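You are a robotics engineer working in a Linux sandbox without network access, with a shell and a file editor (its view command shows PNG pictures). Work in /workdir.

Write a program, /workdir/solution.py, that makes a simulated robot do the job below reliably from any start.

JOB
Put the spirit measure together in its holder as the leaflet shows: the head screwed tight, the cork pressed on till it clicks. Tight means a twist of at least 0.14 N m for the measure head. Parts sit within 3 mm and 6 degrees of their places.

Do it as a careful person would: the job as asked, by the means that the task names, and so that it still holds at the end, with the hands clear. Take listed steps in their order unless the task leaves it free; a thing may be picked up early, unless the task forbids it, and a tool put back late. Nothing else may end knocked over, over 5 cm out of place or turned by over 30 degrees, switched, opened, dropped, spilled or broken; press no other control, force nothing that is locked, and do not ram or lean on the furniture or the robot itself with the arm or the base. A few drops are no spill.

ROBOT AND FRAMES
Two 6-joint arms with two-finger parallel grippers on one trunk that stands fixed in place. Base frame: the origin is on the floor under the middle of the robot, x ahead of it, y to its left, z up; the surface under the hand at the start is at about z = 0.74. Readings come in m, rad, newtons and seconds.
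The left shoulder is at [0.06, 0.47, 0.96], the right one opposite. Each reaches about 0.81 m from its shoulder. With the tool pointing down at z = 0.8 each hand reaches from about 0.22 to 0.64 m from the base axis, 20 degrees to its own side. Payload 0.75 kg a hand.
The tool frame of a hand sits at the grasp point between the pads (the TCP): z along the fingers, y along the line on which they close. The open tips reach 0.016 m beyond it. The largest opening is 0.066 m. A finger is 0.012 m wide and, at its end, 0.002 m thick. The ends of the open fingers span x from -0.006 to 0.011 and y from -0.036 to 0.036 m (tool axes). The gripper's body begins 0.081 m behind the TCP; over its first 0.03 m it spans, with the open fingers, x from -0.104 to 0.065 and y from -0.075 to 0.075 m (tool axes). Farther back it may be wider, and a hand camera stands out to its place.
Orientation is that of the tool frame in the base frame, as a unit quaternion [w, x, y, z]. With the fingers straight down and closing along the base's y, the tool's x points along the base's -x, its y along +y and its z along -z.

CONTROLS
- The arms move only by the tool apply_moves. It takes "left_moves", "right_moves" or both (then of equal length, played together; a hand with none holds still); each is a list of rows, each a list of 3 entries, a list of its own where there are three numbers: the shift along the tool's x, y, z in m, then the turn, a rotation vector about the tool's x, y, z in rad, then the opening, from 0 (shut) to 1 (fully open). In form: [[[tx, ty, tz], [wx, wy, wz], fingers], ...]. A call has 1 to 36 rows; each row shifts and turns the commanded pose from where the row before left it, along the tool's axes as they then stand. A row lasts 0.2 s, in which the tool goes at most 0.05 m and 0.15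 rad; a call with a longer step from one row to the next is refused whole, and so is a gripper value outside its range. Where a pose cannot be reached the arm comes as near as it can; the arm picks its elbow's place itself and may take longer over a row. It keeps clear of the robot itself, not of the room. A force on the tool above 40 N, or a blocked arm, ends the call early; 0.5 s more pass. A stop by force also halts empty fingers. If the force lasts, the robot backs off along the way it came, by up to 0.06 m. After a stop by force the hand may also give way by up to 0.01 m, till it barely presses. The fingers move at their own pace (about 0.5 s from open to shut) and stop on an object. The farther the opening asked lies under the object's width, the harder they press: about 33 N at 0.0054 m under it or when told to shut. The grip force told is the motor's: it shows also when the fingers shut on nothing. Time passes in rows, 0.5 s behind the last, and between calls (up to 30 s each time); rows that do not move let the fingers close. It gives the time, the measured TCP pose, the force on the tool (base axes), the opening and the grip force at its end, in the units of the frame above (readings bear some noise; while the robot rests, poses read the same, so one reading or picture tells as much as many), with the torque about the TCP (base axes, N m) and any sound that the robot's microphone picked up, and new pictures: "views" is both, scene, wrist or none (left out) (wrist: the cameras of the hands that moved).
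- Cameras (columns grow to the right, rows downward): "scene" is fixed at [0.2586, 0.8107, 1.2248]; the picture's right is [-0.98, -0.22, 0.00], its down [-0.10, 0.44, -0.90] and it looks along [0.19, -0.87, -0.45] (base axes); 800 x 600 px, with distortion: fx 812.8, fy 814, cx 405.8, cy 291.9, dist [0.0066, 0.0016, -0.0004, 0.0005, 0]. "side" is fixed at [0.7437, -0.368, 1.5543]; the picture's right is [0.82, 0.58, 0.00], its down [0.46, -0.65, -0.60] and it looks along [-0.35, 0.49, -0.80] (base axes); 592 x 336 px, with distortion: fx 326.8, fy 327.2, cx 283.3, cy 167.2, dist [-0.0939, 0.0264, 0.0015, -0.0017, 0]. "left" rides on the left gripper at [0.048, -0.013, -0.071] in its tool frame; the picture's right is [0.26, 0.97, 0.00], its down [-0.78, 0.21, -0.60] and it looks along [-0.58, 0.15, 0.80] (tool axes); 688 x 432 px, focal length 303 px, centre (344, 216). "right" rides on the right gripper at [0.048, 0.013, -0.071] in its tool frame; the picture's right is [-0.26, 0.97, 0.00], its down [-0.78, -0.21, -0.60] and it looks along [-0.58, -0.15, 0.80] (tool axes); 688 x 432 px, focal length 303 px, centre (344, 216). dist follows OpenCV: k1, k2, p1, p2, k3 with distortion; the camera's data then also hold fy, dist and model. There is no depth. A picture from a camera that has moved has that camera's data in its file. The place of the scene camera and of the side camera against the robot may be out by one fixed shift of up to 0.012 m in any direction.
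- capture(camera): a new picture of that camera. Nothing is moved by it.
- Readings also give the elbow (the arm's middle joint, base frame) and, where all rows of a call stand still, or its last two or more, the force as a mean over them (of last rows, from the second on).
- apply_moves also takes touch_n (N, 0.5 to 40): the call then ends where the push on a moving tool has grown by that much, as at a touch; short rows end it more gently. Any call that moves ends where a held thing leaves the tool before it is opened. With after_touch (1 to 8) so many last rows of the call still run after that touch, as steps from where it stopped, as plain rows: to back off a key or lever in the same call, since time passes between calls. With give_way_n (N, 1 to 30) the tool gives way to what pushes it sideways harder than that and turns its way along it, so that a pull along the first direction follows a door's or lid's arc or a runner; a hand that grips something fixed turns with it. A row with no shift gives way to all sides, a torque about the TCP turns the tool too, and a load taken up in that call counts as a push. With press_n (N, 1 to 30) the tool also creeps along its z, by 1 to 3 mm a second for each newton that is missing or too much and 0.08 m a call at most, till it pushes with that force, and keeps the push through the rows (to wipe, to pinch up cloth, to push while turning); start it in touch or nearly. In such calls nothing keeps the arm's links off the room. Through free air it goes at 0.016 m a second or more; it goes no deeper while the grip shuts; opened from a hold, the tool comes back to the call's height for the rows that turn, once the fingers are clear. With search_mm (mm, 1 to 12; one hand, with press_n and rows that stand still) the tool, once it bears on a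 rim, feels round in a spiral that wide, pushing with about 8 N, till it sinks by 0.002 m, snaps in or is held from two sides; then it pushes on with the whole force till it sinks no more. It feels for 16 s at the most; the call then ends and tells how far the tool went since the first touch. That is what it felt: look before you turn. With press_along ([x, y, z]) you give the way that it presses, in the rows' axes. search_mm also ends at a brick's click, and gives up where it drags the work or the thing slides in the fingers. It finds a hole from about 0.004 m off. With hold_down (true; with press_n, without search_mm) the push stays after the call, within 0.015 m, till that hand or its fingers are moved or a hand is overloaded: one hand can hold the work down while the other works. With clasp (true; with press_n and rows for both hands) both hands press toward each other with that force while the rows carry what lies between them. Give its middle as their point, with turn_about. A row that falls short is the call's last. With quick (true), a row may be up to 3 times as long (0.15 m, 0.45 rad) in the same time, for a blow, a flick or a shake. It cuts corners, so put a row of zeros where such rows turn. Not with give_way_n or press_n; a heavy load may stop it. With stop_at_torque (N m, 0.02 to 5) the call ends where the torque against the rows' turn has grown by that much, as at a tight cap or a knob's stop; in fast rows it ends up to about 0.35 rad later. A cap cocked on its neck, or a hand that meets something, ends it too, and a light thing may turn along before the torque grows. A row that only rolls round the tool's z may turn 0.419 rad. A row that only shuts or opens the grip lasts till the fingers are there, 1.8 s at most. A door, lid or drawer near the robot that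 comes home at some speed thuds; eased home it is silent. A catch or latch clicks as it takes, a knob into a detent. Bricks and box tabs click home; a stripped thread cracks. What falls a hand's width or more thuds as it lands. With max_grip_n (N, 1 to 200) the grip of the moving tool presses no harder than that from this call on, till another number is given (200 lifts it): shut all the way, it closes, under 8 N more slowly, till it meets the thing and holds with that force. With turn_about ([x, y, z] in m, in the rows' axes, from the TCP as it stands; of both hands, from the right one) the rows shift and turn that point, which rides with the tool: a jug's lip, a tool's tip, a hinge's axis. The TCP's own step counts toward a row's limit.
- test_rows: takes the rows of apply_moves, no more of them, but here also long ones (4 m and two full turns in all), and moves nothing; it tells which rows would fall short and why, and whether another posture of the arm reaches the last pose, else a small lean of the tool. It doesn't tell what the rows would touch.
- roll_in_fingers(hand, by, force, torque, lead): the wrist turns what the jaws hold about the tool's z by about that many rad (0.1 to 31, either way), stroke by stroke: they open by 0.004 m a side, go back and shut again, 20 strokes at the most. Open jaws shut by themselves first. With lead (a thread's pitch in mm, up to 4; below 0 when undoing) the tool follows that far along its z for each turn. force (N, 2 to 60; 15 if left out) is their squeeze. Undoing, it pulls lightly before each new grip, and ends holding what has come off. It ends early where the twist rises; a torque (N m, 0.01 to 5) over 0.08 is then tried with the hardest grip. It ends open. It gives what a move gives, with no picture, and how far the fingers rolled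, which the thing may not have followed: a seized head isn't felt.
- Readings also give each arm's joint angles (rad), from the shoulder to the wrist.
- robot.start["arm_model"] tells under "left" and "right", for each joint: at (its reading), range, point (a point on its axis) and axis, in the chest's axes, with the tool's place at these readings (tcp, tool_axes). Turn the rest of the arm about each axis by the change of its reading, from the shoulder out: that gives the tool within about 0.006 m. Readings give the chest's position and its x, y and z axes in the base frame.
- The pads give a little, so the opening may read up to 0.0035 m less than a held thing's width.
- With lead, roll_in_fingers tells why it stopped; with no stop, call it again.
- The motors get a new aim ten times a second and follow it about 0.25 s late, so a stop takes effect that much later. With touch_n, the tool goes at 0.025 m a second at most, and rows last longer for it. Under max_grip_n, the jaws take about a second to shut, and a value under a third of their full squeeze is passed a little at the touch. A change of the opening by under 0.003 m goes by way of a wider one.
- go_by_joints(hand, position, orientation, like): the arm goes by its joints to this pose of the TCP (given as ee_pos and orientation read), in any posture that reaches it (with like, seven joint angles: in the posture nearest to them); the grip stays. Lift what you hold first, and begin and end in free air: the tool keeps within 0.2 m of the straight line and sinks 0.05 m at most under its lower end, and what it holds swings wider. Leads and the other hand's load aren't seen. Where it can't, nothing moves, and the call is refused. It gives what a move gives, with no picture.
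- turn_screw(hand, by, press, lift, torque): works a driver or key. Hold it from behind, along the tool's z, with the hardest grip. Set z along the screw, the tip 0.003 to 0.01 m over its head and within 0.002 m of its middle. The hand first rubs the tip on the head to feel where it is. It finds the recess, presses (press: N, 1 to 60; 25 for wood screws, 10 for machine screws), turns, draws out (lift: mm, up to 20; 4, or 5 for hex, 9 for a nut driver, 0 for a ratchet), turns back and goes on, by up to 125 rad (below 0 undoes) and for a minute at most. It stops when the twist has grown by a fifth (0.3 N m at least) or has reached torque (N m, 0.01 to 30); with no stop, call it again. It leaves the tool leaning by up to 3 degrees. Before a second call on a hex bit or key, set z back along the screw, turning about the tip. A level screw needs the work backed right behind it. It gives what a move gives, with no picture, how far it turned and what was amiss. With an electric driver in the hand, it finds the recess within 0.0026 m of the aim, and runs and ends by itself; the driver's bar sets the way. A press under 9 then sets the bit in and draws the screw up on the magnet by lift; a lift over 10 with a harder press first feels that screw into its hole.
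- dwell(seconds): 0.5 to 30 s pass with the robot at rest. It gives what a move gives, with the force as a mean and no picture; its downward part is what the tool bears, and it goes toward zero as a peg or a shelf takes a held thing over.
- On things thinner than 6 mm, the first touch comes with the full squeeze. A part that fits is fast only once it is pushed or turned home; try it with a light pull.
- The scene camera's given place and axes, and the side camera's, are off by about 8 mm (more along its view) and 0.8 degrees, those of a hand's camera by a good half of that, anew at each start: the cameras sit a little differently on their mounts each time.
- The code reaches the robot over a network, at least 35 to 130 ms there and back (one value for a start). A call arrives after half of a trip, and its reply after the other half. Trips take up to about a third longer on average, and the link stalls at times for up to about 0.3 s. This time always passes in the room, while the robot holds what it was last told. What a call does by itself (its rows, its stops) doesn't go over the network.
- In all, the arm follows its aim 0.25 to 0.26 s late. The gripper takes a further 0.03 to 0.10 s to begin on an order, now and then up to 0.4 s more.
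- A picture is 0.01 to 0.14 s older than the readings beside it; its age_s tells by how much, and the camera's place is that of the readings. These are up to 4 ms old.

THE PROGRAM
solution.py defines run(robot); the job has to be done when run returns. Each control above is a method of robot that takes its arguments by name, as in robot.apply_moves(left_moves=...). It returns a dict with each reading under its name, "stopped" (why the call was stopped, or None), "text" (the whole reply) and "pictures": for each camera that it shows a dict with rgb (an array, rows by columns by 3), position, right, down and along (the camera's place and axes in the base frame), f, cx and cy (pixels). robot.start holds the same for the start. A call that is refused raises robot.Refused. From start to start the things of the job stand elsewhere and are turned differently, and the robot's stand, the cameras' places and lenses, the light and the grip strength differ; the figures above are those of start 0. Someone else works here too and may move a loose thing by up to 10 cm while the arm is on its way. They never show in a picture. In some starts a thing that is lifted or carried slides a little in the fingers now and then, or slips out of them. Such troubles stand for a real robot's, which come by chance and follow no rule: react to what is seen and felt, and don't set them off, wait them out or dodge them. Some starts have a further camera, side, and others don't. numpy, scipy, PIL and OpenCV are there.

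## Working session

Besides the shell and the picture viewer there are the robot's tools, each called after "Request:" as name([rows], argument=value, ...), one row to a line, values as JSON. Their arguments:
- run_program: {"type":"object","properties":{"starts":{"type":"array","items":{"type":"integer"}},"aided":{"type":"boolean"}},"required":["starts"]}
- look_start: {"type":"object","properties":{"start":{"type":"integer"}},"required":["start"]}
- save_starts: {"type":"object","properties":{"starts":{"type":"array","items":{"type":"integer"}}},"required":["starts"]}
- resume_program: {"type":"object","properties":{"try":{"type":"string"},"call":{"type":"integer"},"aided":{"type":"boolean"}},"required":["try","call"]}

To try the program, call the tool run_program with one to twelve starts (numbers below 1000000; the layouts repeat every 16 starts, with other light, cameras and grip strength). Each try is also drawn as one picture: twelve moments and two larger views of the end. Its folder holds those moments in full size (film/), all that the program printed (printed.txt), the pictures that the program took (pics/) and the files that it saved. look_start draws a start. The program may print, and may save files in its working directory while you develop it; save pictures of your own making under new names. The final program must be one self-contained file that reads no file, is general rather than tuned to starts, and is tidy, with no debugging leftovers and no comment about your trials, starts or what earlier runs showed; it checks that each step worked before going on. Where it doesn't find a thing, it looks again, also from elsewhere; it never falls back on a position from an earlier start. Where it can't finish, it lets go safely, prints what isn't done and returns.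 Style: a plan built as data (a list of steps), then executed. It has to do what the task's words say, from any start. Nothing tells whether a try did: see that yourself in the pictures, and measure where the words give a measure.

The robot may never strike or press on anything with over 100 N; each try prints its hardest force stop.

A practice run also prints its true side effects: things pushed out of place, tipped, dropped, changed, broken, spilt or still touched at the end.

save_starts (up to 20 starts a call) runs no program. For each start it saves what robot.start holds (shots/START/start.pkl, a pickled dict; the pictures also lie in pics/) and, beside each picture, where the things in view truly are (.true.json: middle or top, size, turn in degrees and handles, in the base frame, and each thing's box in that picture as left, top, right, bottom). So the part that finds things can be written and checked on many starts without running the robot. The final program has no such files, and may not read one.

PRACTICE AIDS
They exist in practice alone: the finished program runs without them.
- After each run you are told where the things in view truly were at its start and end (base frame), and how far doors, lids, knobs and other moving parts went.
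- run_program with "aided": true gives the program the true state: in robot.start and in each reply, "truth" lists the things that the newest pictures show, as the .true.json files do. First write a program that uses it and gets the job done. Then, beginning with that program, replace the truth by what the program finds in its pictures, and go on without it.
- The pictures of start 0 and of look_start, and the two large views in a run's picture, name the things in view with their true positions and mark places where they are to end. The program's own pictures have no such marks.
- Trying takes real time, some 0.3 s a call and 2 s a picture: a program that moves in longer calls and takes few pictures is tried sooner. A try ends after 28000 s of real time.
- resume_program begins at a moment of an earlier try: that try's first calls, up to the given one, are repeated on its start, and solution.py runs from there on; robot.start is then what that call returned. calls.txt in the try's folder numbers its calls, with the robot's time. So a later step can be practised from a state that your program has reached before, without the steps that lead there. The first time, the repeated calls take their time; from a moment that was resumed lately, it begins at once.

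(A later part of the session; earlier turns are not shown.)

Request:
run_program(starts=[85,86,87,88,89,90,91,92,93,94,95,96], aided=false)

```text
start 85: the program ran to its end; ended at 796 s after 504 calls; force stops 0; side effects: none; picture: runs/037_start85/film.png
truly, at the start (base frame, m): measure body middle [0.449, 0.067, 0.787], turned -54.0 degrees; measure spring middle [0.572, 0.006, 0.751], turned 118.0 degrees; brass plunger middle [0.359, -0.032, 0.763], turned -55.0 degrees; red seal middle [0.511, -0.339, 0.76], turned -90.0 degrees; clear chamber middle [0.564, 0.211, 0.758], turned 97.0 degrees; measure head middle [0.552, -0.099, 0.765], turned -52.0 degrees; tapered cork middle [0.374, -0.133, 0.752], turned 137.0 degrees; draining board middle [0.511, -0.277, 0.751], turned -90.0 degrees
truly, at the end (base frame, m): measure body middle [0.48, -0.02, 0.795], turned -90.0 degrees; measure spring middle [0.481, -0.021, 0.805], turned 113.0 degrees; brass plunger middle [0.481, -0.021, 0.825], turned -27.0 degrees; red seal middle [0.481, -0.021, 0.796], turned -122.0 degrees; clear chamber middle [0.481, -0.021, 0.817], turned 26.0 degrees; measure head middle [0.48, -0.02, 0.854], turned -164.0 degrees; tapered cork middle [0.48, -0.02, 0.866], turned -163.0 degrees; draining board middle [0.511, -0.278, 0.751], turned -91.0 degrees
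Done: find the holder and the parts.
Done: clear the holder.
Done: stand the body in the holder.
Done: drop the spring in.
Done: put the plunger in.
Done: lay the seal in.
Done: put the chamber on.
Done: put the head on.
Done: screw the head tight.
Done: press the cork on.
The measure is put together.

start 86: the program ran to its end; ended at 864 s after 562 calls; force stops 0; side effects: none; picture: runs/037_start86/film.png
truly, at the start (base frame, m): measure body middle [0.449, 0.253, 0.787], turned -38.0 degrees; measure spring middle [0.547, -0.142, 0.751], turned -3.0 degrees; brass plunger middle [0.471, -0.157, 0.763], turned -91.0 degrees; red seal middle [0.377, -0.226, 0.76], turned -89.0 degrees; clear chamber middle [0.303, 0.133, 0.758], turned 9.0 degrees; measure head middle [0.415, 0.08, 0.765], turned 4.0 degrees; tapered cork middle [0.525, -0.227, 0.752], turned 90.0 degrees; draining board middle [0.376, -0.164, 0.751], turned -89.0 degrees; leaflet middle [0.753, 0.0, 0.873], turned -83.0 degrees
truly, at the end (base frame, m): measure body middle [0.48, -0.02, 0.795], turned -91.0 degrees; measure spring middle [0.479, -0.02, 0.805], turned 34.0 degrees; brass plunger middle [0.479, -0.02, 0.825], turned -24.0 degrees; red seal middle [0.479, -0.02, 0.796], turned -149.0 degrees; clear chamber middle [0.479, -0.02, 0.817], turned 66.0 degrees; measure head middle [0.48, -0.02, 0.854], turned -146.0 degrees; tapered cork middle [0.48, -0.02, 0.866], turned 63.0 degrees; draining board middle [0.374, -0.164, 0.751], turned -90.0 degrees
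Done: find the holder and the parts.
Done: clear the holder.
Done: stand the body in the holder.
Looking again: the spring is not where it should be.
Looking again: the spring is not where it should be.
Looking again: the spring is not where it should be.
Done: drop the spring in.
Done: put the plunger in.
Done: lay the seal in.
Done: put the chamber on.
Done: put the head on.
Done: screw the head tight.
Done: press the cork on.
The measure is put together.

start 87: the program ran to its end; ended at 897 s after 559 calls; force stops 0; side effects: none; picture: runs/037_start87/film.png
truly, at the start (base frame, m): measure body middle [0.588, 0.241, 0.787], turned -169.0 degrees; measure spring middle [0.615, 0.086, 0.751], turned -48.0 degrees; brass plunger middle [0.502, -0.272, 0.763], turned 57.0 degrees; red seal middle [0.451, -0.167, 0.76], turned -99.0 degrees; clear chamber middle [0.362, 0.137, 0.758], turned -48.0 degrees; measure head middle [0.664, 0.353, 0.765], turned -145.0 degrees; tapered cork middle [0.576, -0.177, 0.752], turned -10.0 degrees; draining board middle [0.461, -0.106, 0.751], turned -99.0 degrees
truly, at the end (base frame, m): measure body middle [0.48, 0.08, 0.795], turned 90.0 degrees; red seal middle [0.479, 0.08, 0.796], turned -141.0 degrees; clear chamber middle [0.48, 0.081, 0.817], turned 1.0 degrees; measure head middle [0.48, 0.08, 0.854], turned 58.0 degrees; tapered cork middle [0.48, 0.08, 0.866], turned -9.0 degrees
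Done: find the holder and the parts.
Done: clear the holder.
Done: stand the body in the holder.
Done: drop the spring in.
Done: put the plunger in.
Done: lay the seal in.
Done: put the chamber on.
Done: put the head on.
Done: screw the head tight.
Done: press the cork on.
The measure is put together.

start 88: the program ran to its end; ended at 925 s after 602 calls; force stops 0; side effects: none; picture: runs/037_start88/film.png
truly, at the start (base frame, m): measure body middle [0.357, 0.141, 0.787], turned -117.0 degrees; measure spring middle [0.346, 0.073, 0.751], turned -11.0 degrees; brass plunger middle [0.586, 0.021, 0.763], turned -2.0 degrees; red seal middle [0.374, -0.207, 0.76], turned -72.0 degrees; clear chamber middle [0.344, 0.287, 0.758], turned -179.0 degrees; measure head middle [0.461, 0.415, 0.765], turned -81.0 degrees; tapered cork middle [0.55, -0.188, 0.752], turned -112.0 degrees; draining board middle [0.355, -0.148, 0.751], turned -72.0 degrees
truly, at the end (base frame, m): measure body middle [0.48, 0.08, 0.795], turned -90.0 degrees; brass plunger middle [0.479, 0.08, 0.825], turned 21.0 degrees; red seal middle [0.479, 0.08, 0.796], turned -89.0 degrees; clear chamber middle [0.48, 0.079, 0.817], turned 97.0 degrees; measure head middle [0.48, 0.08, 0.854], turned 85.0 degrees; tapered cork middle [0.48, 0.08, 0.866], turned -62.0 degrees; draining board middle [0.354, -0.149, 0.751], turned -73.0 degrees
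Done: find the holder and the parts.
Done: clear the holder.
Done: stand the body in the holder.
Done: drop the spring in.
Done: put the plunger in.
Taking a new grip: the seal sits badly in the hand.
Taking a new grip: the seal sits badly in the hand.
Done: lay the seal in.
Done: put the chamber on.
Done: put the head on.
Done: screw the head tight.
Done: press the cork on.
The measure is put together.

start 89: the program ran to its end; ended at 619 s after 361 calls; force stops 0; side effects: none; picture: runs/037_start89/film.png
truly, at the start (base frame, m): measure body middle [0.371, 0.145, 0.787], turned 24.0 degrees; measure spring middle [0.372, -0.177, 0.759], turned 157.0 degrees; brass plunger middle [0.538, -0.054, 0.763], turned 91.0 degrees; red seal middle [0.385, -0.262, 0.76], turned -58.0 degrees; clear chamber middle [0.32, 0.312, 0.758], turned 153.0 degrees; measure head middle [0.515, 0.362, 0.765], turned 163.0 degrees; tapered cork middle [0.545, -0.113, 0.752], turned -95.0 degrees; draining board middle [0.353, -0.21, 0.751], turned -58.0 degrees
truly, at the end (base frame, m): measure body middle [0.48, 0.029, 0.795], turned 90.0 degrees; measure spring middle [0.467, 0.019, 0.805], turned 98.0 degrees; brass plunger middle [0.48, 0.03, 0.817], turned 80.0 degrees; red seal middle [0.48, 0.029, 0.815], turned -88.0 degrees; clear chamber middle [0.32, 0.312, 0.758], turned 153.0 degrees; measure head middle [0.515, 0.362, 0.765], turned 163.0 degrees; tapered cork middle [0.549, -0.115, 0.752], turned -95.0 degrees; draining board middle [0.35, -0.21, 0.751], turned -60.0 degrees
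Done: find the holder and the parts.
Done: clear the holder.
Looking again: the body is not where it should be.
Done: stand the body in the holder.
Done: drop the spring in.
Done: put the plunger in.
The seal has slipped out of the hand.
Looking again: the seal is not where it should be.
Looking again: the seal is not where it should be.
Stopped: the seal is not to be seen. Not done: lay the seal in; put the chamber on; put the head on; screw the head tight; press the cork on.

start 90: the program ran to its end; ended at 804 s after 528 calls; force stops 0; side effects: none; picture: runs/037_start90/film.png
truly, at the start (base frame, m): measure body middle [0.413, -0.148, 0.787], turned 80.0 degrees; measure spring middle [0.501, -0.059, 0.751], turned -102.0 degrees; brass plunger middle [0.354, -0.153, 0.763], turned -39.0 degrees; red seal middle [0.56, -0.249, 0.76], turned -74.0 degrees; clear chamber middle [0.387, 0.336, 0.758], turned -172.0 degrees; measure head middle [0.409, 0.146, 0.765], turned -131.0 degrees; tapered cork middle [0.421, -0.215, 0.752], turned -70.0 degrees; draining board middle [0.543, -0.189, 0.751], turned -74.0 degrees; leaflet middle [0.739, -0.02, 0.873], turned -94.0 degrees
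truly, at the end (base frame, m): measure body middle [0.48, 0.03, 0.795], turned 90.0 degrees; measure spring middle [0.48, 0.03, 0.805], turned -117.0 degrees; brass plunger middle [0.48, 0.03, 0.825], turned -83.0 degrees; red seal middle [0.48, 0.03, 0.796], turned -92.0 degrees; clear chamber middle [0.48, 0.03, 0.817], turned 85.0 degrees; measure head middle [0.48, 0.03, 0.854], turned 72.0 degrees; tapered cork middle [0.48, 0.03, 0.866], turned 16.0 degrees; draining board middle [0.542, -0.19, 0.751], turned -75.0 degrees
Done: find the holder and the parts.
Done: clear the holder.
Done: stand the body in the holder.
Done: drop the spring in.
Done: put the plunger in.
Done: lay the seal in.
Done: put the chamber on.
Done: put the head on.
Done: screw the head tight.
Done: press the cork on.
The measure is put together.

start 91: the program ran to its end; ended at 683 s after 446 calls; force stops 0; side effects: none; picture: runs/037_start91/film.png
truly, at the start (base frame, m): measure body middle [0.519, 0.225, 0.787], turned -46.0 degrees; measure spring middle [0.519, -0.163, 0.751], turned 79.0 degrees; brass plunger middle [0.402, -0.024, 0.763], turned 98.0 degrees; red seal middle [0.405, -0.262, 0.76], turned -80.0 degrees; clear chamber middle [0.318, 0.083, 0.758], turned 131.0 degrees; measure head middle [0.564, 0.335, 0.765], turned 9.0 degrees; tapered cork middle [0.554, 0.144, 0.752], turned -160.0 degrees; draining board middle [0.394, -0.201, 0.751], turned -80.0 degrees
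truly, at the end (base frame, m): measure body middle [0.48, 0.081, 0.795], turned -91.0 degrees; measure spring middle [0.48, 0.081, 0.805], turned 38.0 degrees; brass plunger middle [0.48, 0.08, 0.825], turned 102.0 degrees; red seal middle [0.48, 0.08, 0.796], turned -121.0 degrees; clear chamber middle [0.48, 0.081, 0.817], turned -172.0 degrees; measure head middle [0.48, 0.081, 0.854], turned -144.0 degrees; tapered cork middle [0.48, 0.081, 0.866], turned -99.0 degrees; draining board middle [0.396, -0.201, 0.751], turned -79.0 degrees
Done: find the holder and the parts.
Done: clear the holder.
Done: stand the body in the holder.
Done: drop the spring in.
Done: put the plunger in.
Done: lay the seal in.
Done: put the chamber on.
Done: put the head on.
Done: screw the head tight.
Done: press the cork on.
The measure is put together.

start 92: the program ran to its end; ended at 781 s after 507 calls; force stops 0; side effects: none; picture: runs/037_start92/film.png
truly, at the start (base frame, m): measure body middle [0.386, 0.111, 0.787], turned -124.0 degrees; measure spring middle [0.512, -0.16, 0.751], turned -165.0 degrees; brass plunger middle [0.504, -0.235, 0.771], turned 177.0 degrees; red seal middle [0.479, -0.348, 0.76], turned -87.0 degrees; clear chamber middle [0.507, 0.254, 0.758], turned 104.0 degrees; measure head middle [0.602, 0.233, 0.765], turned -13.0 degrees; tapered cork middle [0.532, 0.038, 0.752], turned -152.0 degrees; draining board middle [0.475, -0.286, 0.751], turned -87.0 degrees; cola tile middle [0.58, 0.985, 0.754], turned -90.0 degrees
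truly, at the end (base frame, m): measure body middle [0.53, -0.069, 0.795], turned -90.0 degrees; brass plunger middle [0.529, -0.069, 0.825], turned -135.0 degrees; red seal middle [0.53, -0.069, 0.796], turned -131.0 degrees; clear chamber middle [0.53, -0.069, 0.817], turned 131.0 degrees; measure head middle [0.53, -0.069, 0.854], turned -104.0 degrees; tapered cork middle [0.53, -0.069, 0.866], turned -111.0 degrees; draining board middle [0.474, -0.287, 0.751], turned -88.0 degrees
Done: find the holder and the parts.
Done: clear the holder.
Looking again: the body is not where it should be.
Done: stand the body in the holder.
Done: drop the spring in.
Done: put the plunger in.
Done: lay the seal in.
Done: put the chamber on.
Done: put the head on.
Done: screw the head tight.
Done: press the cork on.
The measure is put together.

start 93: the program ran to its end; ended at 793 s after 539 calls; force stops 0; side effects: none; picture: runs/037_start93/film.png
truly, at the start (base frame, m): measure body middle [0.556, 0.204, 0.787], turned -79.0 degrees; measure spring middle [0.659, -0.13, 0.751], turned 94.0 degrees; brass plunger middle [0.62, -0.299, 0.763], turned 134.0 degrees; red seal middle [0.407, -0.248, 0.76], turned -102.0 degrees; clear chamber middle [0.422, 0.201, 0.758], turned 138.0 degrees; measure head middle [0.449, 0.294, 0.765], turned -77.0 degrees; tapered cork middle [0.38, 0.102, 0.752], turned 0.0 degrees; draining board middle [0.419, -0.188, 0.751], turned -102.0 degrees
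truly, at the end (base frame, m): measure body middle [0.48, 0.08, 0.795], turned -91.0 degrees; brass plunger middle [0.48, 0.08, 0.825], turned 140.0 degrees; red seal middle [0.48, 0.081, 0.796], turned -155.0 degrees; clear chamber middle [0.48, 0.081, 0.817], turned 175.0 degrees; measure head middle [0.48, 0.08, 0.854], turned -129.0 degrees; tapered cork middle [0.48, 0.08, 0.866], turned 9.0 degrees; draining board middle [0.419, -0.188, 0.751], turned -102.0 degrees
Done: find the holder and the parts.
Done: clear the holder.
Done: stand the body in the holder.
Done: drop the spring in.
Done: put the plunger in.
Done: lay the seal in.
Done: put the chamber on.
Done: put the head on.
Done: screw the head tight.
Done: press the cork on.
The measure is put together.

start 94: the program ran to its end; ended at 831 s after 529 calls; force stops 0; side effects: none; picture: runs/037_start94/film.png
truly, at the start (base frame, m): measure body middle [0.567, -0.02, 0.787], turned -153.0 degrees; measure spring middle [0.535, -0.107, 0.751], turned -6.0 degrees; brass plunger middle [0.477, -0.124, 0.771], turned -176.0 degrees; red seal middle [0.532, -0.388, 0.76], turned -102.0 degrees; clear chamber middle [0.436, 0.139, 0.758], turned 10.0 degrees; measure head middle [0.684, 0.147, 0.765], turned -65.0 degrees; tapered cork middle [0.616, -0.142, 0.752], turned 104.0 degrees; draining board middle [0.545, -0.327, 0.751], turned -102.0 degrees; leaflet middle [0.77, -0.124, 0.873], turned -83.0 degrees
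truly, at the end (base frame, m): measure body middle [0.48, -0.121, 0.795], turned -90.0 degrees; measure spring middle [0.479, -0.12, 0.805], turned 39.0 degrees; brass plunger middle [0.479, -0.12, 0.825], turned -164.0 degrees; red seal middle [0.479, -0.121, 0.796], turned -126.0 degrees; clear chamber middle [0.48, -0.12, 0.817], turned 61.0 degrees; measure head middle [0.48, -0.121, 0.854], turned 166.0 degrees; tapered cork middle [0.48, -0.121, 0.866], turned 125.0 degrees; draining board middle [0.544, -0.327, 0.751], turned -102.0 degrees
Done: find the holder and the parts.
Done: clear the holder.
Looking again: the body is not where it should be.
Done: stand the body in the holder.
Done: drop the spring in.
Done: put the plunger in.
Done: lay the seal in.
Done: put the chamber on.
Done: put the head on.
Done: screw the head tight.
Done: press the cork on.
The measure is put together.

start 95: the program ran to its end; ended at 748 s after 476 calls; force stops 0; side effects: none; picture: runs/037_start95/film.png
truly, at the start (base frame, m): measure body middle [0.393, 0.09, 0.787], turned 85.0 degrees; measure spring middle [0.389, -0.122, 0.751], turned 110.0 degrees; brass plunger middle [0.419, -0.01, 0.763], turned -156.0 degrees; red seal middle [0.593, -0.255, 0.76], turned -73.0 degrees; clear chamber middle [0.41, 0.18, 0.758], turned -46.0 degrees; measure head middle [0.502, 0.109, 0.765], turned -58.0 degrees; tapered cork middle [0.512, -0.373, 0.752], turned 61.0 degrees; draining board middle [0.575, -0.196, 0.751], turned -73.0 degrees
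truly, at the end (base frame, m): measure body middle [0.53, -0.02, 0.795], turned 89.0 degrees; measure spring middle [0.529, -0.02, 0.805], turned 150.0 degrees; brass plunger middle [0.529, -0.02, 0.825], turned -148.0 degrees; red seal middle [0.53, -0.02, 0.796], turned -96.0 degrees; clear chamber middle [0.53, -0.02, 0.817], turned -2.0 degrees; measure head middle [0.53, -0.02, 0.854], turned -132.0 degrees; tapered cork middle [0.53, -0.02, 0.866], turned 50.0 degrees; draining board middle [0.573, -0.196, 0.751], turned -73.0 degrees
Done: find the holder and the parts.
Done: clear the holder.
Done: stand the body in the holder.
Done: drop the spring in.
Done: put the plunger in.
Done: lay the seal in.
Done: put the chamber on.
Done: put the head on.
Done: screw the head tight.
Done: press the cork on.
The measure is put together.

start 96: the program ran to its end; ended at 701 s after 446 calls; force stops 0; side effects: none; picture: runs/037_start96/film.png
truly, at the start (base frame, m): measure body middle [0.409, 0.341, 0.787], turned -67.0 degrees; measure spring middle [0.558, 0.085, 0.751], turned 25.0 degrees; brass plunger middle [0.582, -0.217, 0.763], turned -53.0 degrees; red seal middle [0.395, -0.237, 0.76], turned -103.0 degrees; clear chamber middle [0.614, 0.22, 0.758], turned -66.0 degrees; measure head middle [0.389, 0.237, 0.765], turned 154.0 degrees; tapered cork middle [0.536, -0.009, 0.752], turned 179.0 degrees; draining board middle [0.409, -0.177, 0.751], turned -103.0 degrees
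truly, at the end (base frame, m): measure body middle [0.479, 0.08, 0.795], turned -90.0 degrees; brass plunger middle [0.479, 0.079, 0.825], turned -88.0 degrees; red seal middle [0.48, 0.079, 0.796], turned -155.0 degrees; clear chamber middle [0.48, 0.08, 0.817], turned -108.0 degrees; measure head middle [0.479, 0.08, 0.854], turned -19.0 degrees; tapered cork middle [0.479, 0.08, 0.866], turned 168.0 degrees; draining board middle [0.409, -0.177, 0.751], turned -103.0 degrees
Done: find the holder and the parts.
Done: clear the holder.
Done: stand the body in the holder.
Done: drop the spring in.
Done: put the plunger in.
Done: lay the seal in.
Done: put the chamber on.
Done: put the head on.
Done: screw the head tight.
Done: press the cork on.
The measure is put together.
```

```bash
cd /workdir; md5sum solution.py; cp solution.py solution_037.py; ls runs/037_start89/pics | grep png | sed -n 27,100p | tr '\n' ' '; echo; awk '$4=="capture"{printf "%s:%s ",$1,$2}' runs/037_start89/calls.txt; ls runs/037_start87/film; ls runs/037_start87/pics | grep png | tail -32 | tr '\n' ' '
```

```text
5f19a34fc4ee5e39766064f8435071a7  solution.py
065_left.png 068_left.png 070_left.png 073_left.png 077_right.png 081_left.png 083_left.png 095_left.png 096_right.png 101_left.png 102_right.png 113_left.png 114_right.png 117_left.png 118_right.png 122_right.png 124_right.png 135_right.png 136_left.png 141_right.png 142_left.png 158_right.png 159_left.png 162_left.png 163_right.png 167_right.png 169_right.png 179_right.png 180_left.png 186_right.png 187_left.png 196_right.png 197_left.png 200_left.png 201_right.png 205_right.png 207_right.png 218_right.png 219_left.png 221_right.png 222_left.png 227_right.png 228_left.png 259_left.png 260_right.png 262_left.png 263_right.png 265_left.png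 266_right.png 269_right.png 272_right.png 274_right.png 279_left.png 283_right.png 285_right.png 297_right.png 298_left.png 309_right.png 310_left.png 333_right.png 334_left.png 338_left.png 339_right.png 341_left.png 342_right.png 344_left.png 345_right.png 348_right.png 350_right.png 352_right.png 357_left.png 359_left.png 361_left.png 363_left.png 
5:9.7 7:12.2 9:14.7 11:17.9 13:20.5 15:23.6 18:31.5 20:34.7 22:40.4 24:44.1 26:46.7 28:49.0 30:51.7 32:54.3 34:56.7 36:60.5 38:63.1 41:67.9 43:70.1 45:72.5 47:75.3 49:78.8 52:106.5 54:108.7 56:112.2 58:114.4 61:120.6 64:138.1 66:139.7 76:157.1 77:157.2 81:164.5 82:164.6 92:173.4 93:173.5 96:177.9 97:178.0 100:185.5 102:187.0 111:206.8 112:206.9 117:214.4 118:214.5 132:235.8 133:235.9 136:239.5 137:239.6 140:247.0 142:248.5 151:263.8 152:263.9 158:270.7 159:270.8 167:277.7 168:277.8 171:281.5 172:281.6 175:291.2 177:292.8 187:313.3 188:313.4 190:316.3 191:316.4 196:322.3 197:322.4 225:369.1 226:369.1 228:375.6 229:375.6 231:379.4 232:379.5 235:387.3 237:388.9 239:391.6 244:400.9 247:412.9 249:414.6 260:432.3 261:432.4 272:443.9 273:444.0 295:477.2 296:477.2 299:480.6 300:480.7 302:484.3 303:484.4 305:487.7 306:487.8 309:495.2 311:498.1 313:499.9 317:507.3 319:514.2 321:516.4 323:519.7 325:521.9 327:524.1 330:529.2 332:531.7 334:533.8 336:536.4 338:539.0 340:564.4 342:566.9 344:569.5 346:573.2 348:576.9 351:582.4 353:585.3 355:586.7 358:590.5 360:593.6 00_0s.png
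01_40s.png
02_64s.png
03_122s.png
04_155s.png
05_224s.png
06_280s.png
07_393s.png
08_489s.png
09_676s.png
10_790s.png
11_897s.png
267_left.png 278_left.png 279_right.png 291_left.png 292_right.png 311_left.png 312_right.png 315_left.png 316_right.png 320_left.png 322_left.png 331_left.png 332_right.png 347_left.png 348_right.png 364_left.png 365_right.png 368_left.png 369_right.png 373_left.png 553_left.png 554_right.png 557_right.png 559_right.png 570_right.png 571_left.png 580_right.png 581_left.png 601_right.png 602_left.png 607_left.png 608_right.png 
```

View /workdir/runs/037_start89/film.png

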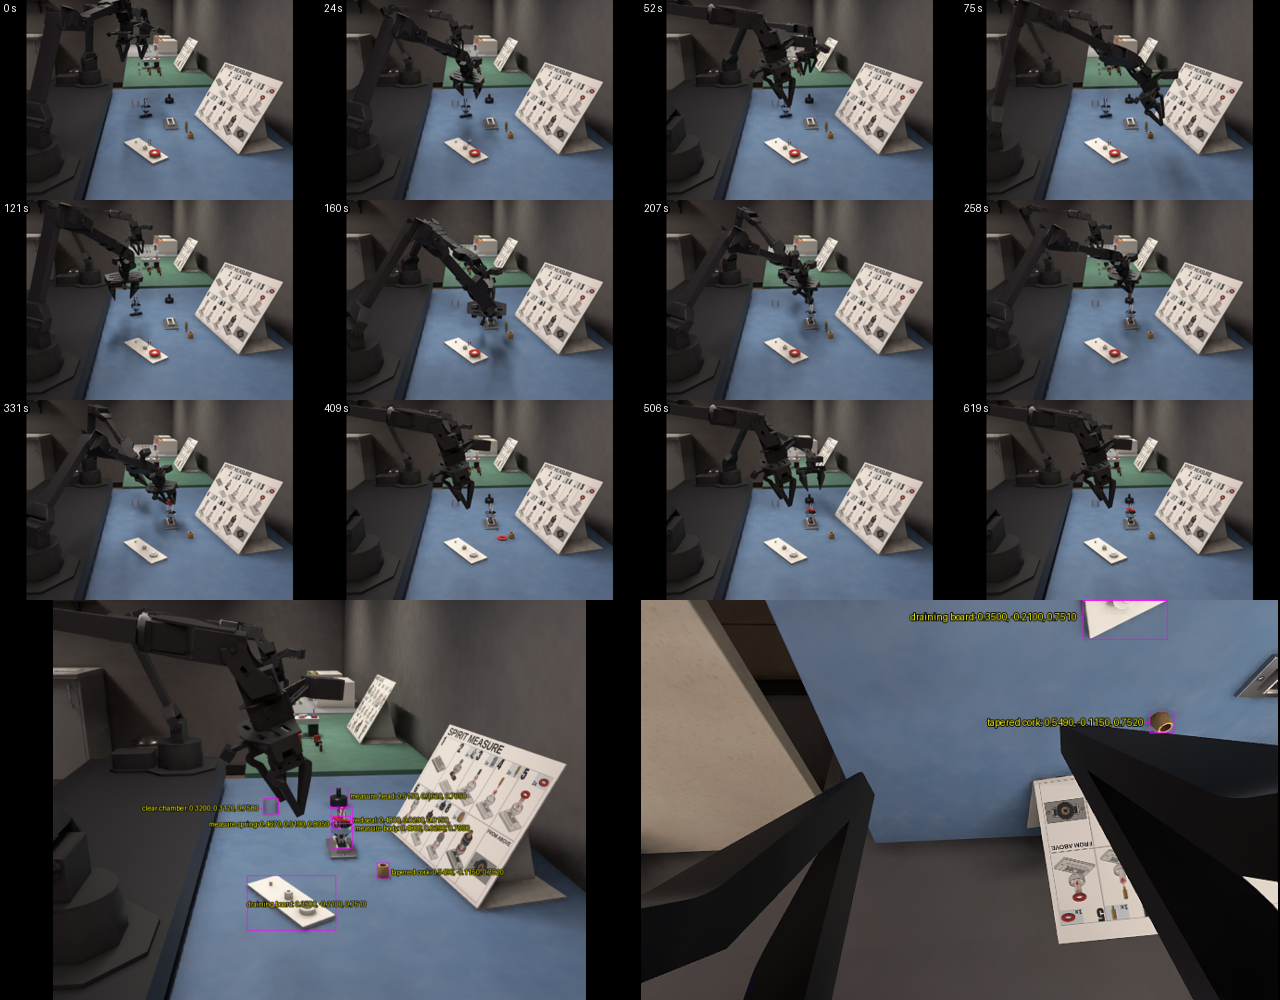

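Request:
save_starts(starts=[86,88,89])

```text
shots/86: start.pkl, pics/000_scene.true.json, pics/000_right.true.json, pics/000_left.true.json, pics/000_side.true.json
shots/88: start.pkl, pics/000_scene.true.json, pics/000_right.true.json, pics/000_left.true.json, pics/000_side.true.json
shots/89: start.pkl, pics/000_scene.true.json, pics/000_right.true.json, pics/000_left.true.json, pics/000_side.true.json
```

```bash
cd /workdir; md5sum solution.py solution_037.py; ls runs/037_start87/pics | tr '\n' ' '; echo; cat runs/037_start87/printed.txt | tail -40; ls runs/037_start87 runs/037_start87/film
```

```text
5f19a34fc4ee5e39766064f8435071a7  solution.py
5f19a34fc4ee5e39766064f8435071a7  solution_037.py
000_left.json 000_left.png 000_right.json 000_right.png 000_scene.json 000_scene.png 000_side.json 000_side.png 007_left.json 007_left.png 009_left.json 009_left.png 012_left.json 012_left.png 014_left.json 014_left.png 016_left.json 016_left.png 019_left.json 019_left.png 024_right.json 024_right.png 027_right.json 027_right.png 029_right.json 029_right.png 032_right.json 032_right.png 034_right.json 034_right.png 037_right.json 037_right.png 039_right.json 039_right.png 042_right.json 042_right.png 044_right.json 044_right.png 047_right.json 047_right.png 049_right.json 049_right.png 053_left.json 053_left.png 055_left.json 055_left.png 058_left.json 058_left.png 060_left.json 060_left.png 063_left.json 063_left.png 066_left.json 066_left.png 068_left.json 068_left.png 082_left.json 082_left.png 083_right.json 083_right.png 091_left.json 091_left.png 092_right.json 092_right.png 103_left.json 103_left.png 104_right.json 104_right.png 108_left.json 108_left.png 109_right.json 109_right.png 113_left.json 113_left.png 115_left.json 115_left.png 127_left.json 127_left.png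 128_right.json 128_right.png 132_left.json 132_left.png 133_right.json 133_right.png 147_left.json 147_left.png 148_right.json 148_right.png 151_left.json 151_left.png 152_right.json 152_right.png 157_right.json 157_right.png 159_right.json 159_right.png 169_right.json 169_right.png 170_left.json 170_left.png 182_right.json 182_right.png 183_left.json 183_left.png 206_right.json 206_right.png 207_left.json 207_left.png 210_left.json 210_left.png 211_right.json 211_right.png 215_right.json 215_right.png 217_right.json 217_right.png 228_right.json 228_right.png 229_left.json 229_left.png 240_right.json 240_right.png 241_left.json 241_left.png 257_right.json 257_right.png 258_left.json 258_left.png 261_left.json 261_left.png 262_right.json 262_right.png 265_left.json 265_left.png 267_left.json 267_left.png 278_left.json 278_left.png 279_right.json 279_right.png 291_left.json 291_left.png 292_right.json 292_right.png 311_left.json 311_left.png 312_right.json 312_right.png 315_left.json 315_left.png 316_right.json 316_right.png 320_left.json 320_left.png 322_left.json 322_left.png 331_left.json 331_left.png 332_right.json 332_right.png 347_left.json 347_left.png 348_right.json 348_right.png 364_left.json 364_left.png 365_right.json 365_right.png 368_left.json 368_left.png 369_right.json 369_right.png 373_left.json 373_left.png 553_left.json 553_left.png 554_right.json 554_right.png 557_right.json 557_right.png 559_right.json 559_right.png 570_right.json 570_right.png 571_left.json 571_left.png 580_right.json 580_right.png 581_left.json 581_left.png 601_right.json 601_right.png 602_left.json 602_left.png 607_left.json 607_left.png 608_right.json 608_right.png 
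Done: find the holder and the parts.
Done: clear the holder.
Done: stand the body in the holder.
Done: drop the spring in.
Done: put the plunger in.
Done: lay the seal in.
Done: put the chamber on.
Done: put the head on.
Done: screw the head tight.
Done: press the cork on.
The measure is put together.
runs/037_start87:
calls.txt
film
film.png
pics
printed.txt
solution.py

runs/037_start87/film:
00_0s.png
01_40s.png
02_64s.png
03_122s.png
04_155s.png
05_224s.png
06_280s.png
07_393s.png
08_489s.png
09_676s.png
10_790s.png
11_897s.png
```

```bash
cd /workdir; cat runs/037_start89/printed.txt | tail -40; ls runs/037_start89/pics | tr '\n' ' '; wc -l solution.py
```

```text
Done: find the holder and the parts.
Done: clear the holder.
Looking again: the body is not where it should be.
Done: stand the body in the holder.
Done: drop the spring in.
Done: put the plunger in.
The seal has slipped out of the hand.
Looking again: the seal is not where it should be.
Looking again: the seal is not where it should be.
Stopped: the seal is not to be seen. Not done: lay the seal in; put the chamber on; put the head on; screw the head tight; press the cork on.
000_left.json 000_left.png 000_right.json 000_right.png 000_scene.json 000_scene.png 000_side.json 000_side.png 006_right.json 006_right.png 009_right.json 009_right.png 011_right.json 011_right.png 014_right.json 014_right.png 016_right.json 016_right.png 019_right.json 019_right.png 023_left.json 023_left.png 025_left.json 025_left.png 028_left.json 028_left.png 030_left.json 030_left.png 033_left.json 033_left.png 035_left.json 035_left.png 038_left.json 038_left.png 040_left.json 040_left.png 042_left.json 042_left.png 045_left.json 045_left.png 048_left.json 048_left.png 051_right.json 051_right.png 054_right.json 054_right.png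 056_right.json 056_right.png 059_right.json 059_right.png 061_right.json 061_right.png 065_left.json 065_left.png 068_left.json 068_left.png 070_left.json 070_left.png 073_left.json 073_left.png 077_right.json 077_right.png 081_left.json 081_left.png 083_left.json 083_left.png 095_left.json 095_left.png 096_right.json 096_right.png 101_left.json 101_left.png 102_right.json 102_right.png 113_left.json 113_left.png 114_right.json 114_right.png 117_left.json 117_left.png 118_right.json 118_right.png 122_right.json 122_right.png 124_right.json 124_right.png 135_right.json 135_right.png 136_left.json 136_left.png 141_right.json 141_right.png 142_left.json 142_left.png 158_right.json 158_right.png 159_left.json 159_left.png 162_left.json 162_left.png 163_right.json 163_right.png 167_right.json 167_right.png 169_right.json 169_right.png 179_right.json 179_right.png 180_left.json 180_left.png 186_right.json 186_right.png 187_left.json 187_left.png 196_right.json 196_right.png 197_left.json 197_left.png 200_left.json 200_left.png 201_right.json 201_right.png 205_right.json 205_right.png 207_right.json 207_right.png 218_right.json 218_right.png 219_left.json 219_left.png 221_right.json 221_right.png 222_left.json 222_left.png 227_right.json 227_right.png 228_left.json 228_left.png 259_left.json 259_left.png 260_right.json 260_right.png 262_left.json 262_left.png 263_right.json 263_right.png 265_left.json 265_left.png 266_right.json 266_right.png 269_right.json 269_right.png 272_right.json 272_right.png 274_right.json 274_right.png 279_left.json 279_left.png 283_right.json 283_right.png 285_right.json 285_right.png 297_right.json 297_right.png 298_left.json 298_left.png 309_right.json 309_right.png 310_left.json 310_left.png 333_right.json 333_right.png 334_left.json 334_left.png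 338_left.json 338_left.png 339_right.json 339_right.png 341_left.json 341_left.png 342_right.json 342_right.png 344_left.json 344_left.png 345_right.json 345_right.png 348_right.json 348_right.png 350_right.json 350_right.png 352_right.json 352_right.png 357_left.json 357_left.png 359_left.json 359_left.png 361_left.json 361_left.png 363_left.json 363_left.png 365_left.json 365_left.png 367_left.json 367_left.png 370_right.json 370_right.png 372_right.json 372_right.png 375_right.json 375_right.png 377_right.json 377_right.png 379_right.json 379_right.png 382_right.json 382_right.png 384_right.json 384_right.png 386_right.json 386_right.png 388_right.json 388_right.png 390_right.json 390_right.png 393_left.json 393_left.png 395_left.json 395_left.png 397_left.json 397_left.png 400_left.json 400_left.png 402_left.json 402_left.png 2133 solution.py
```

```bash
cd /workdir; python - <<'E'
from PIL import Image, ImageDraw
def sheet(run, names, out, cols=3):
    ims=[Image.open(f'runs/{run}/pics/{n}.png').convert('RGB') for n in names]
    w,h=ims[0].size
    rows=(len(ims)+cols-1)//cols
    S=Image.new('RGB',(w*cols,h*rows))
    for i,(im,n) in enumerate(zip(ims,names)):
        ImageDraw.Draw(im).text((5,5),n,fill=(255,0,0))
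        S.paste(im,((i%cols)*w,(i//cols)*h))
    S.save(out)
sheet('037_start89',['135_right','141_right','158_right','159_left','162_left','163_right'],'/tmp/s89.png')
sheet('037_start87',['147_left','151_left','152_right','206_right','210_left','211_right'],'/tmp/s87.png')
E
grep -n "spring" solution.py | head -60
```

```text
609:    """Points along a spring's wire, which has a flat turn at each end."""
641:    "spring": Shape(
666:    "spring": ((2, 11), (4.5, -0.05, 0), (0.6, 0.18, 0.1)),
673:RADIUS = {"body": 0.02, "spring": 0.006, "plunger": 0.006, "seal": 0.021, "chamber": 0.021, "head": 0.025, "cork": 0.012}
1187:SEARCH_ORDER = ("leaflet", "board", "seal", "cork", "head", "plunger", "chamber", "body", "spring")
1191:FALLEN = {"body": (0.7, 1.2, 1.73), "spring": (1.57,), "plunger": (1.57,), "seal": (0.4, 0.8, 1.25), "chamber": (0.6, 1.57),
1414:CLOSE_UP = {"spring": "coil"}
1415:SPIN = {"spring": 0.3, "body": 0.04}
1416:PHASES = {"body": (0, -0.1, 0.1, -0.2, 0.2, -0.3, 0.3), "spring": (0, 2.1, 4.2)}
1418:HANGING = {"seal": (0.25, 0.5, 0.75, 1.0), "spring": (0.25,), "chamber": (0.12,), "body": (0.12,)}
1437:    The spring's outline is too vague to tell that.
1454:    if name != "spring":
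1497:    solid = {other: frame for other, frame in built.items() if other != "spring"}
1576:    for shifts, rolls, leans in passes[:1 if name == "spring" else 3]:
1593:    heights = np.arange(34 if part.name == "spring" else -10, part.mouth + 3) * MM
1874:    sunk = part.name == "spring" and height_of(cell, arm, part) < (part.mouth - 2) * MM
1882:    if frame is None and part.name != "spring":
1891:    """Put a part in its place, over again until it is seen to sit there; the spring sinks out of sight."""
2085:SPRING = Part("spring", 16.5, 11, 10.5, 20, "body", 46, 40, 48, 48, 20, 0.2)
2097:    ("drop the spring in", fit_part, SPRING),
```

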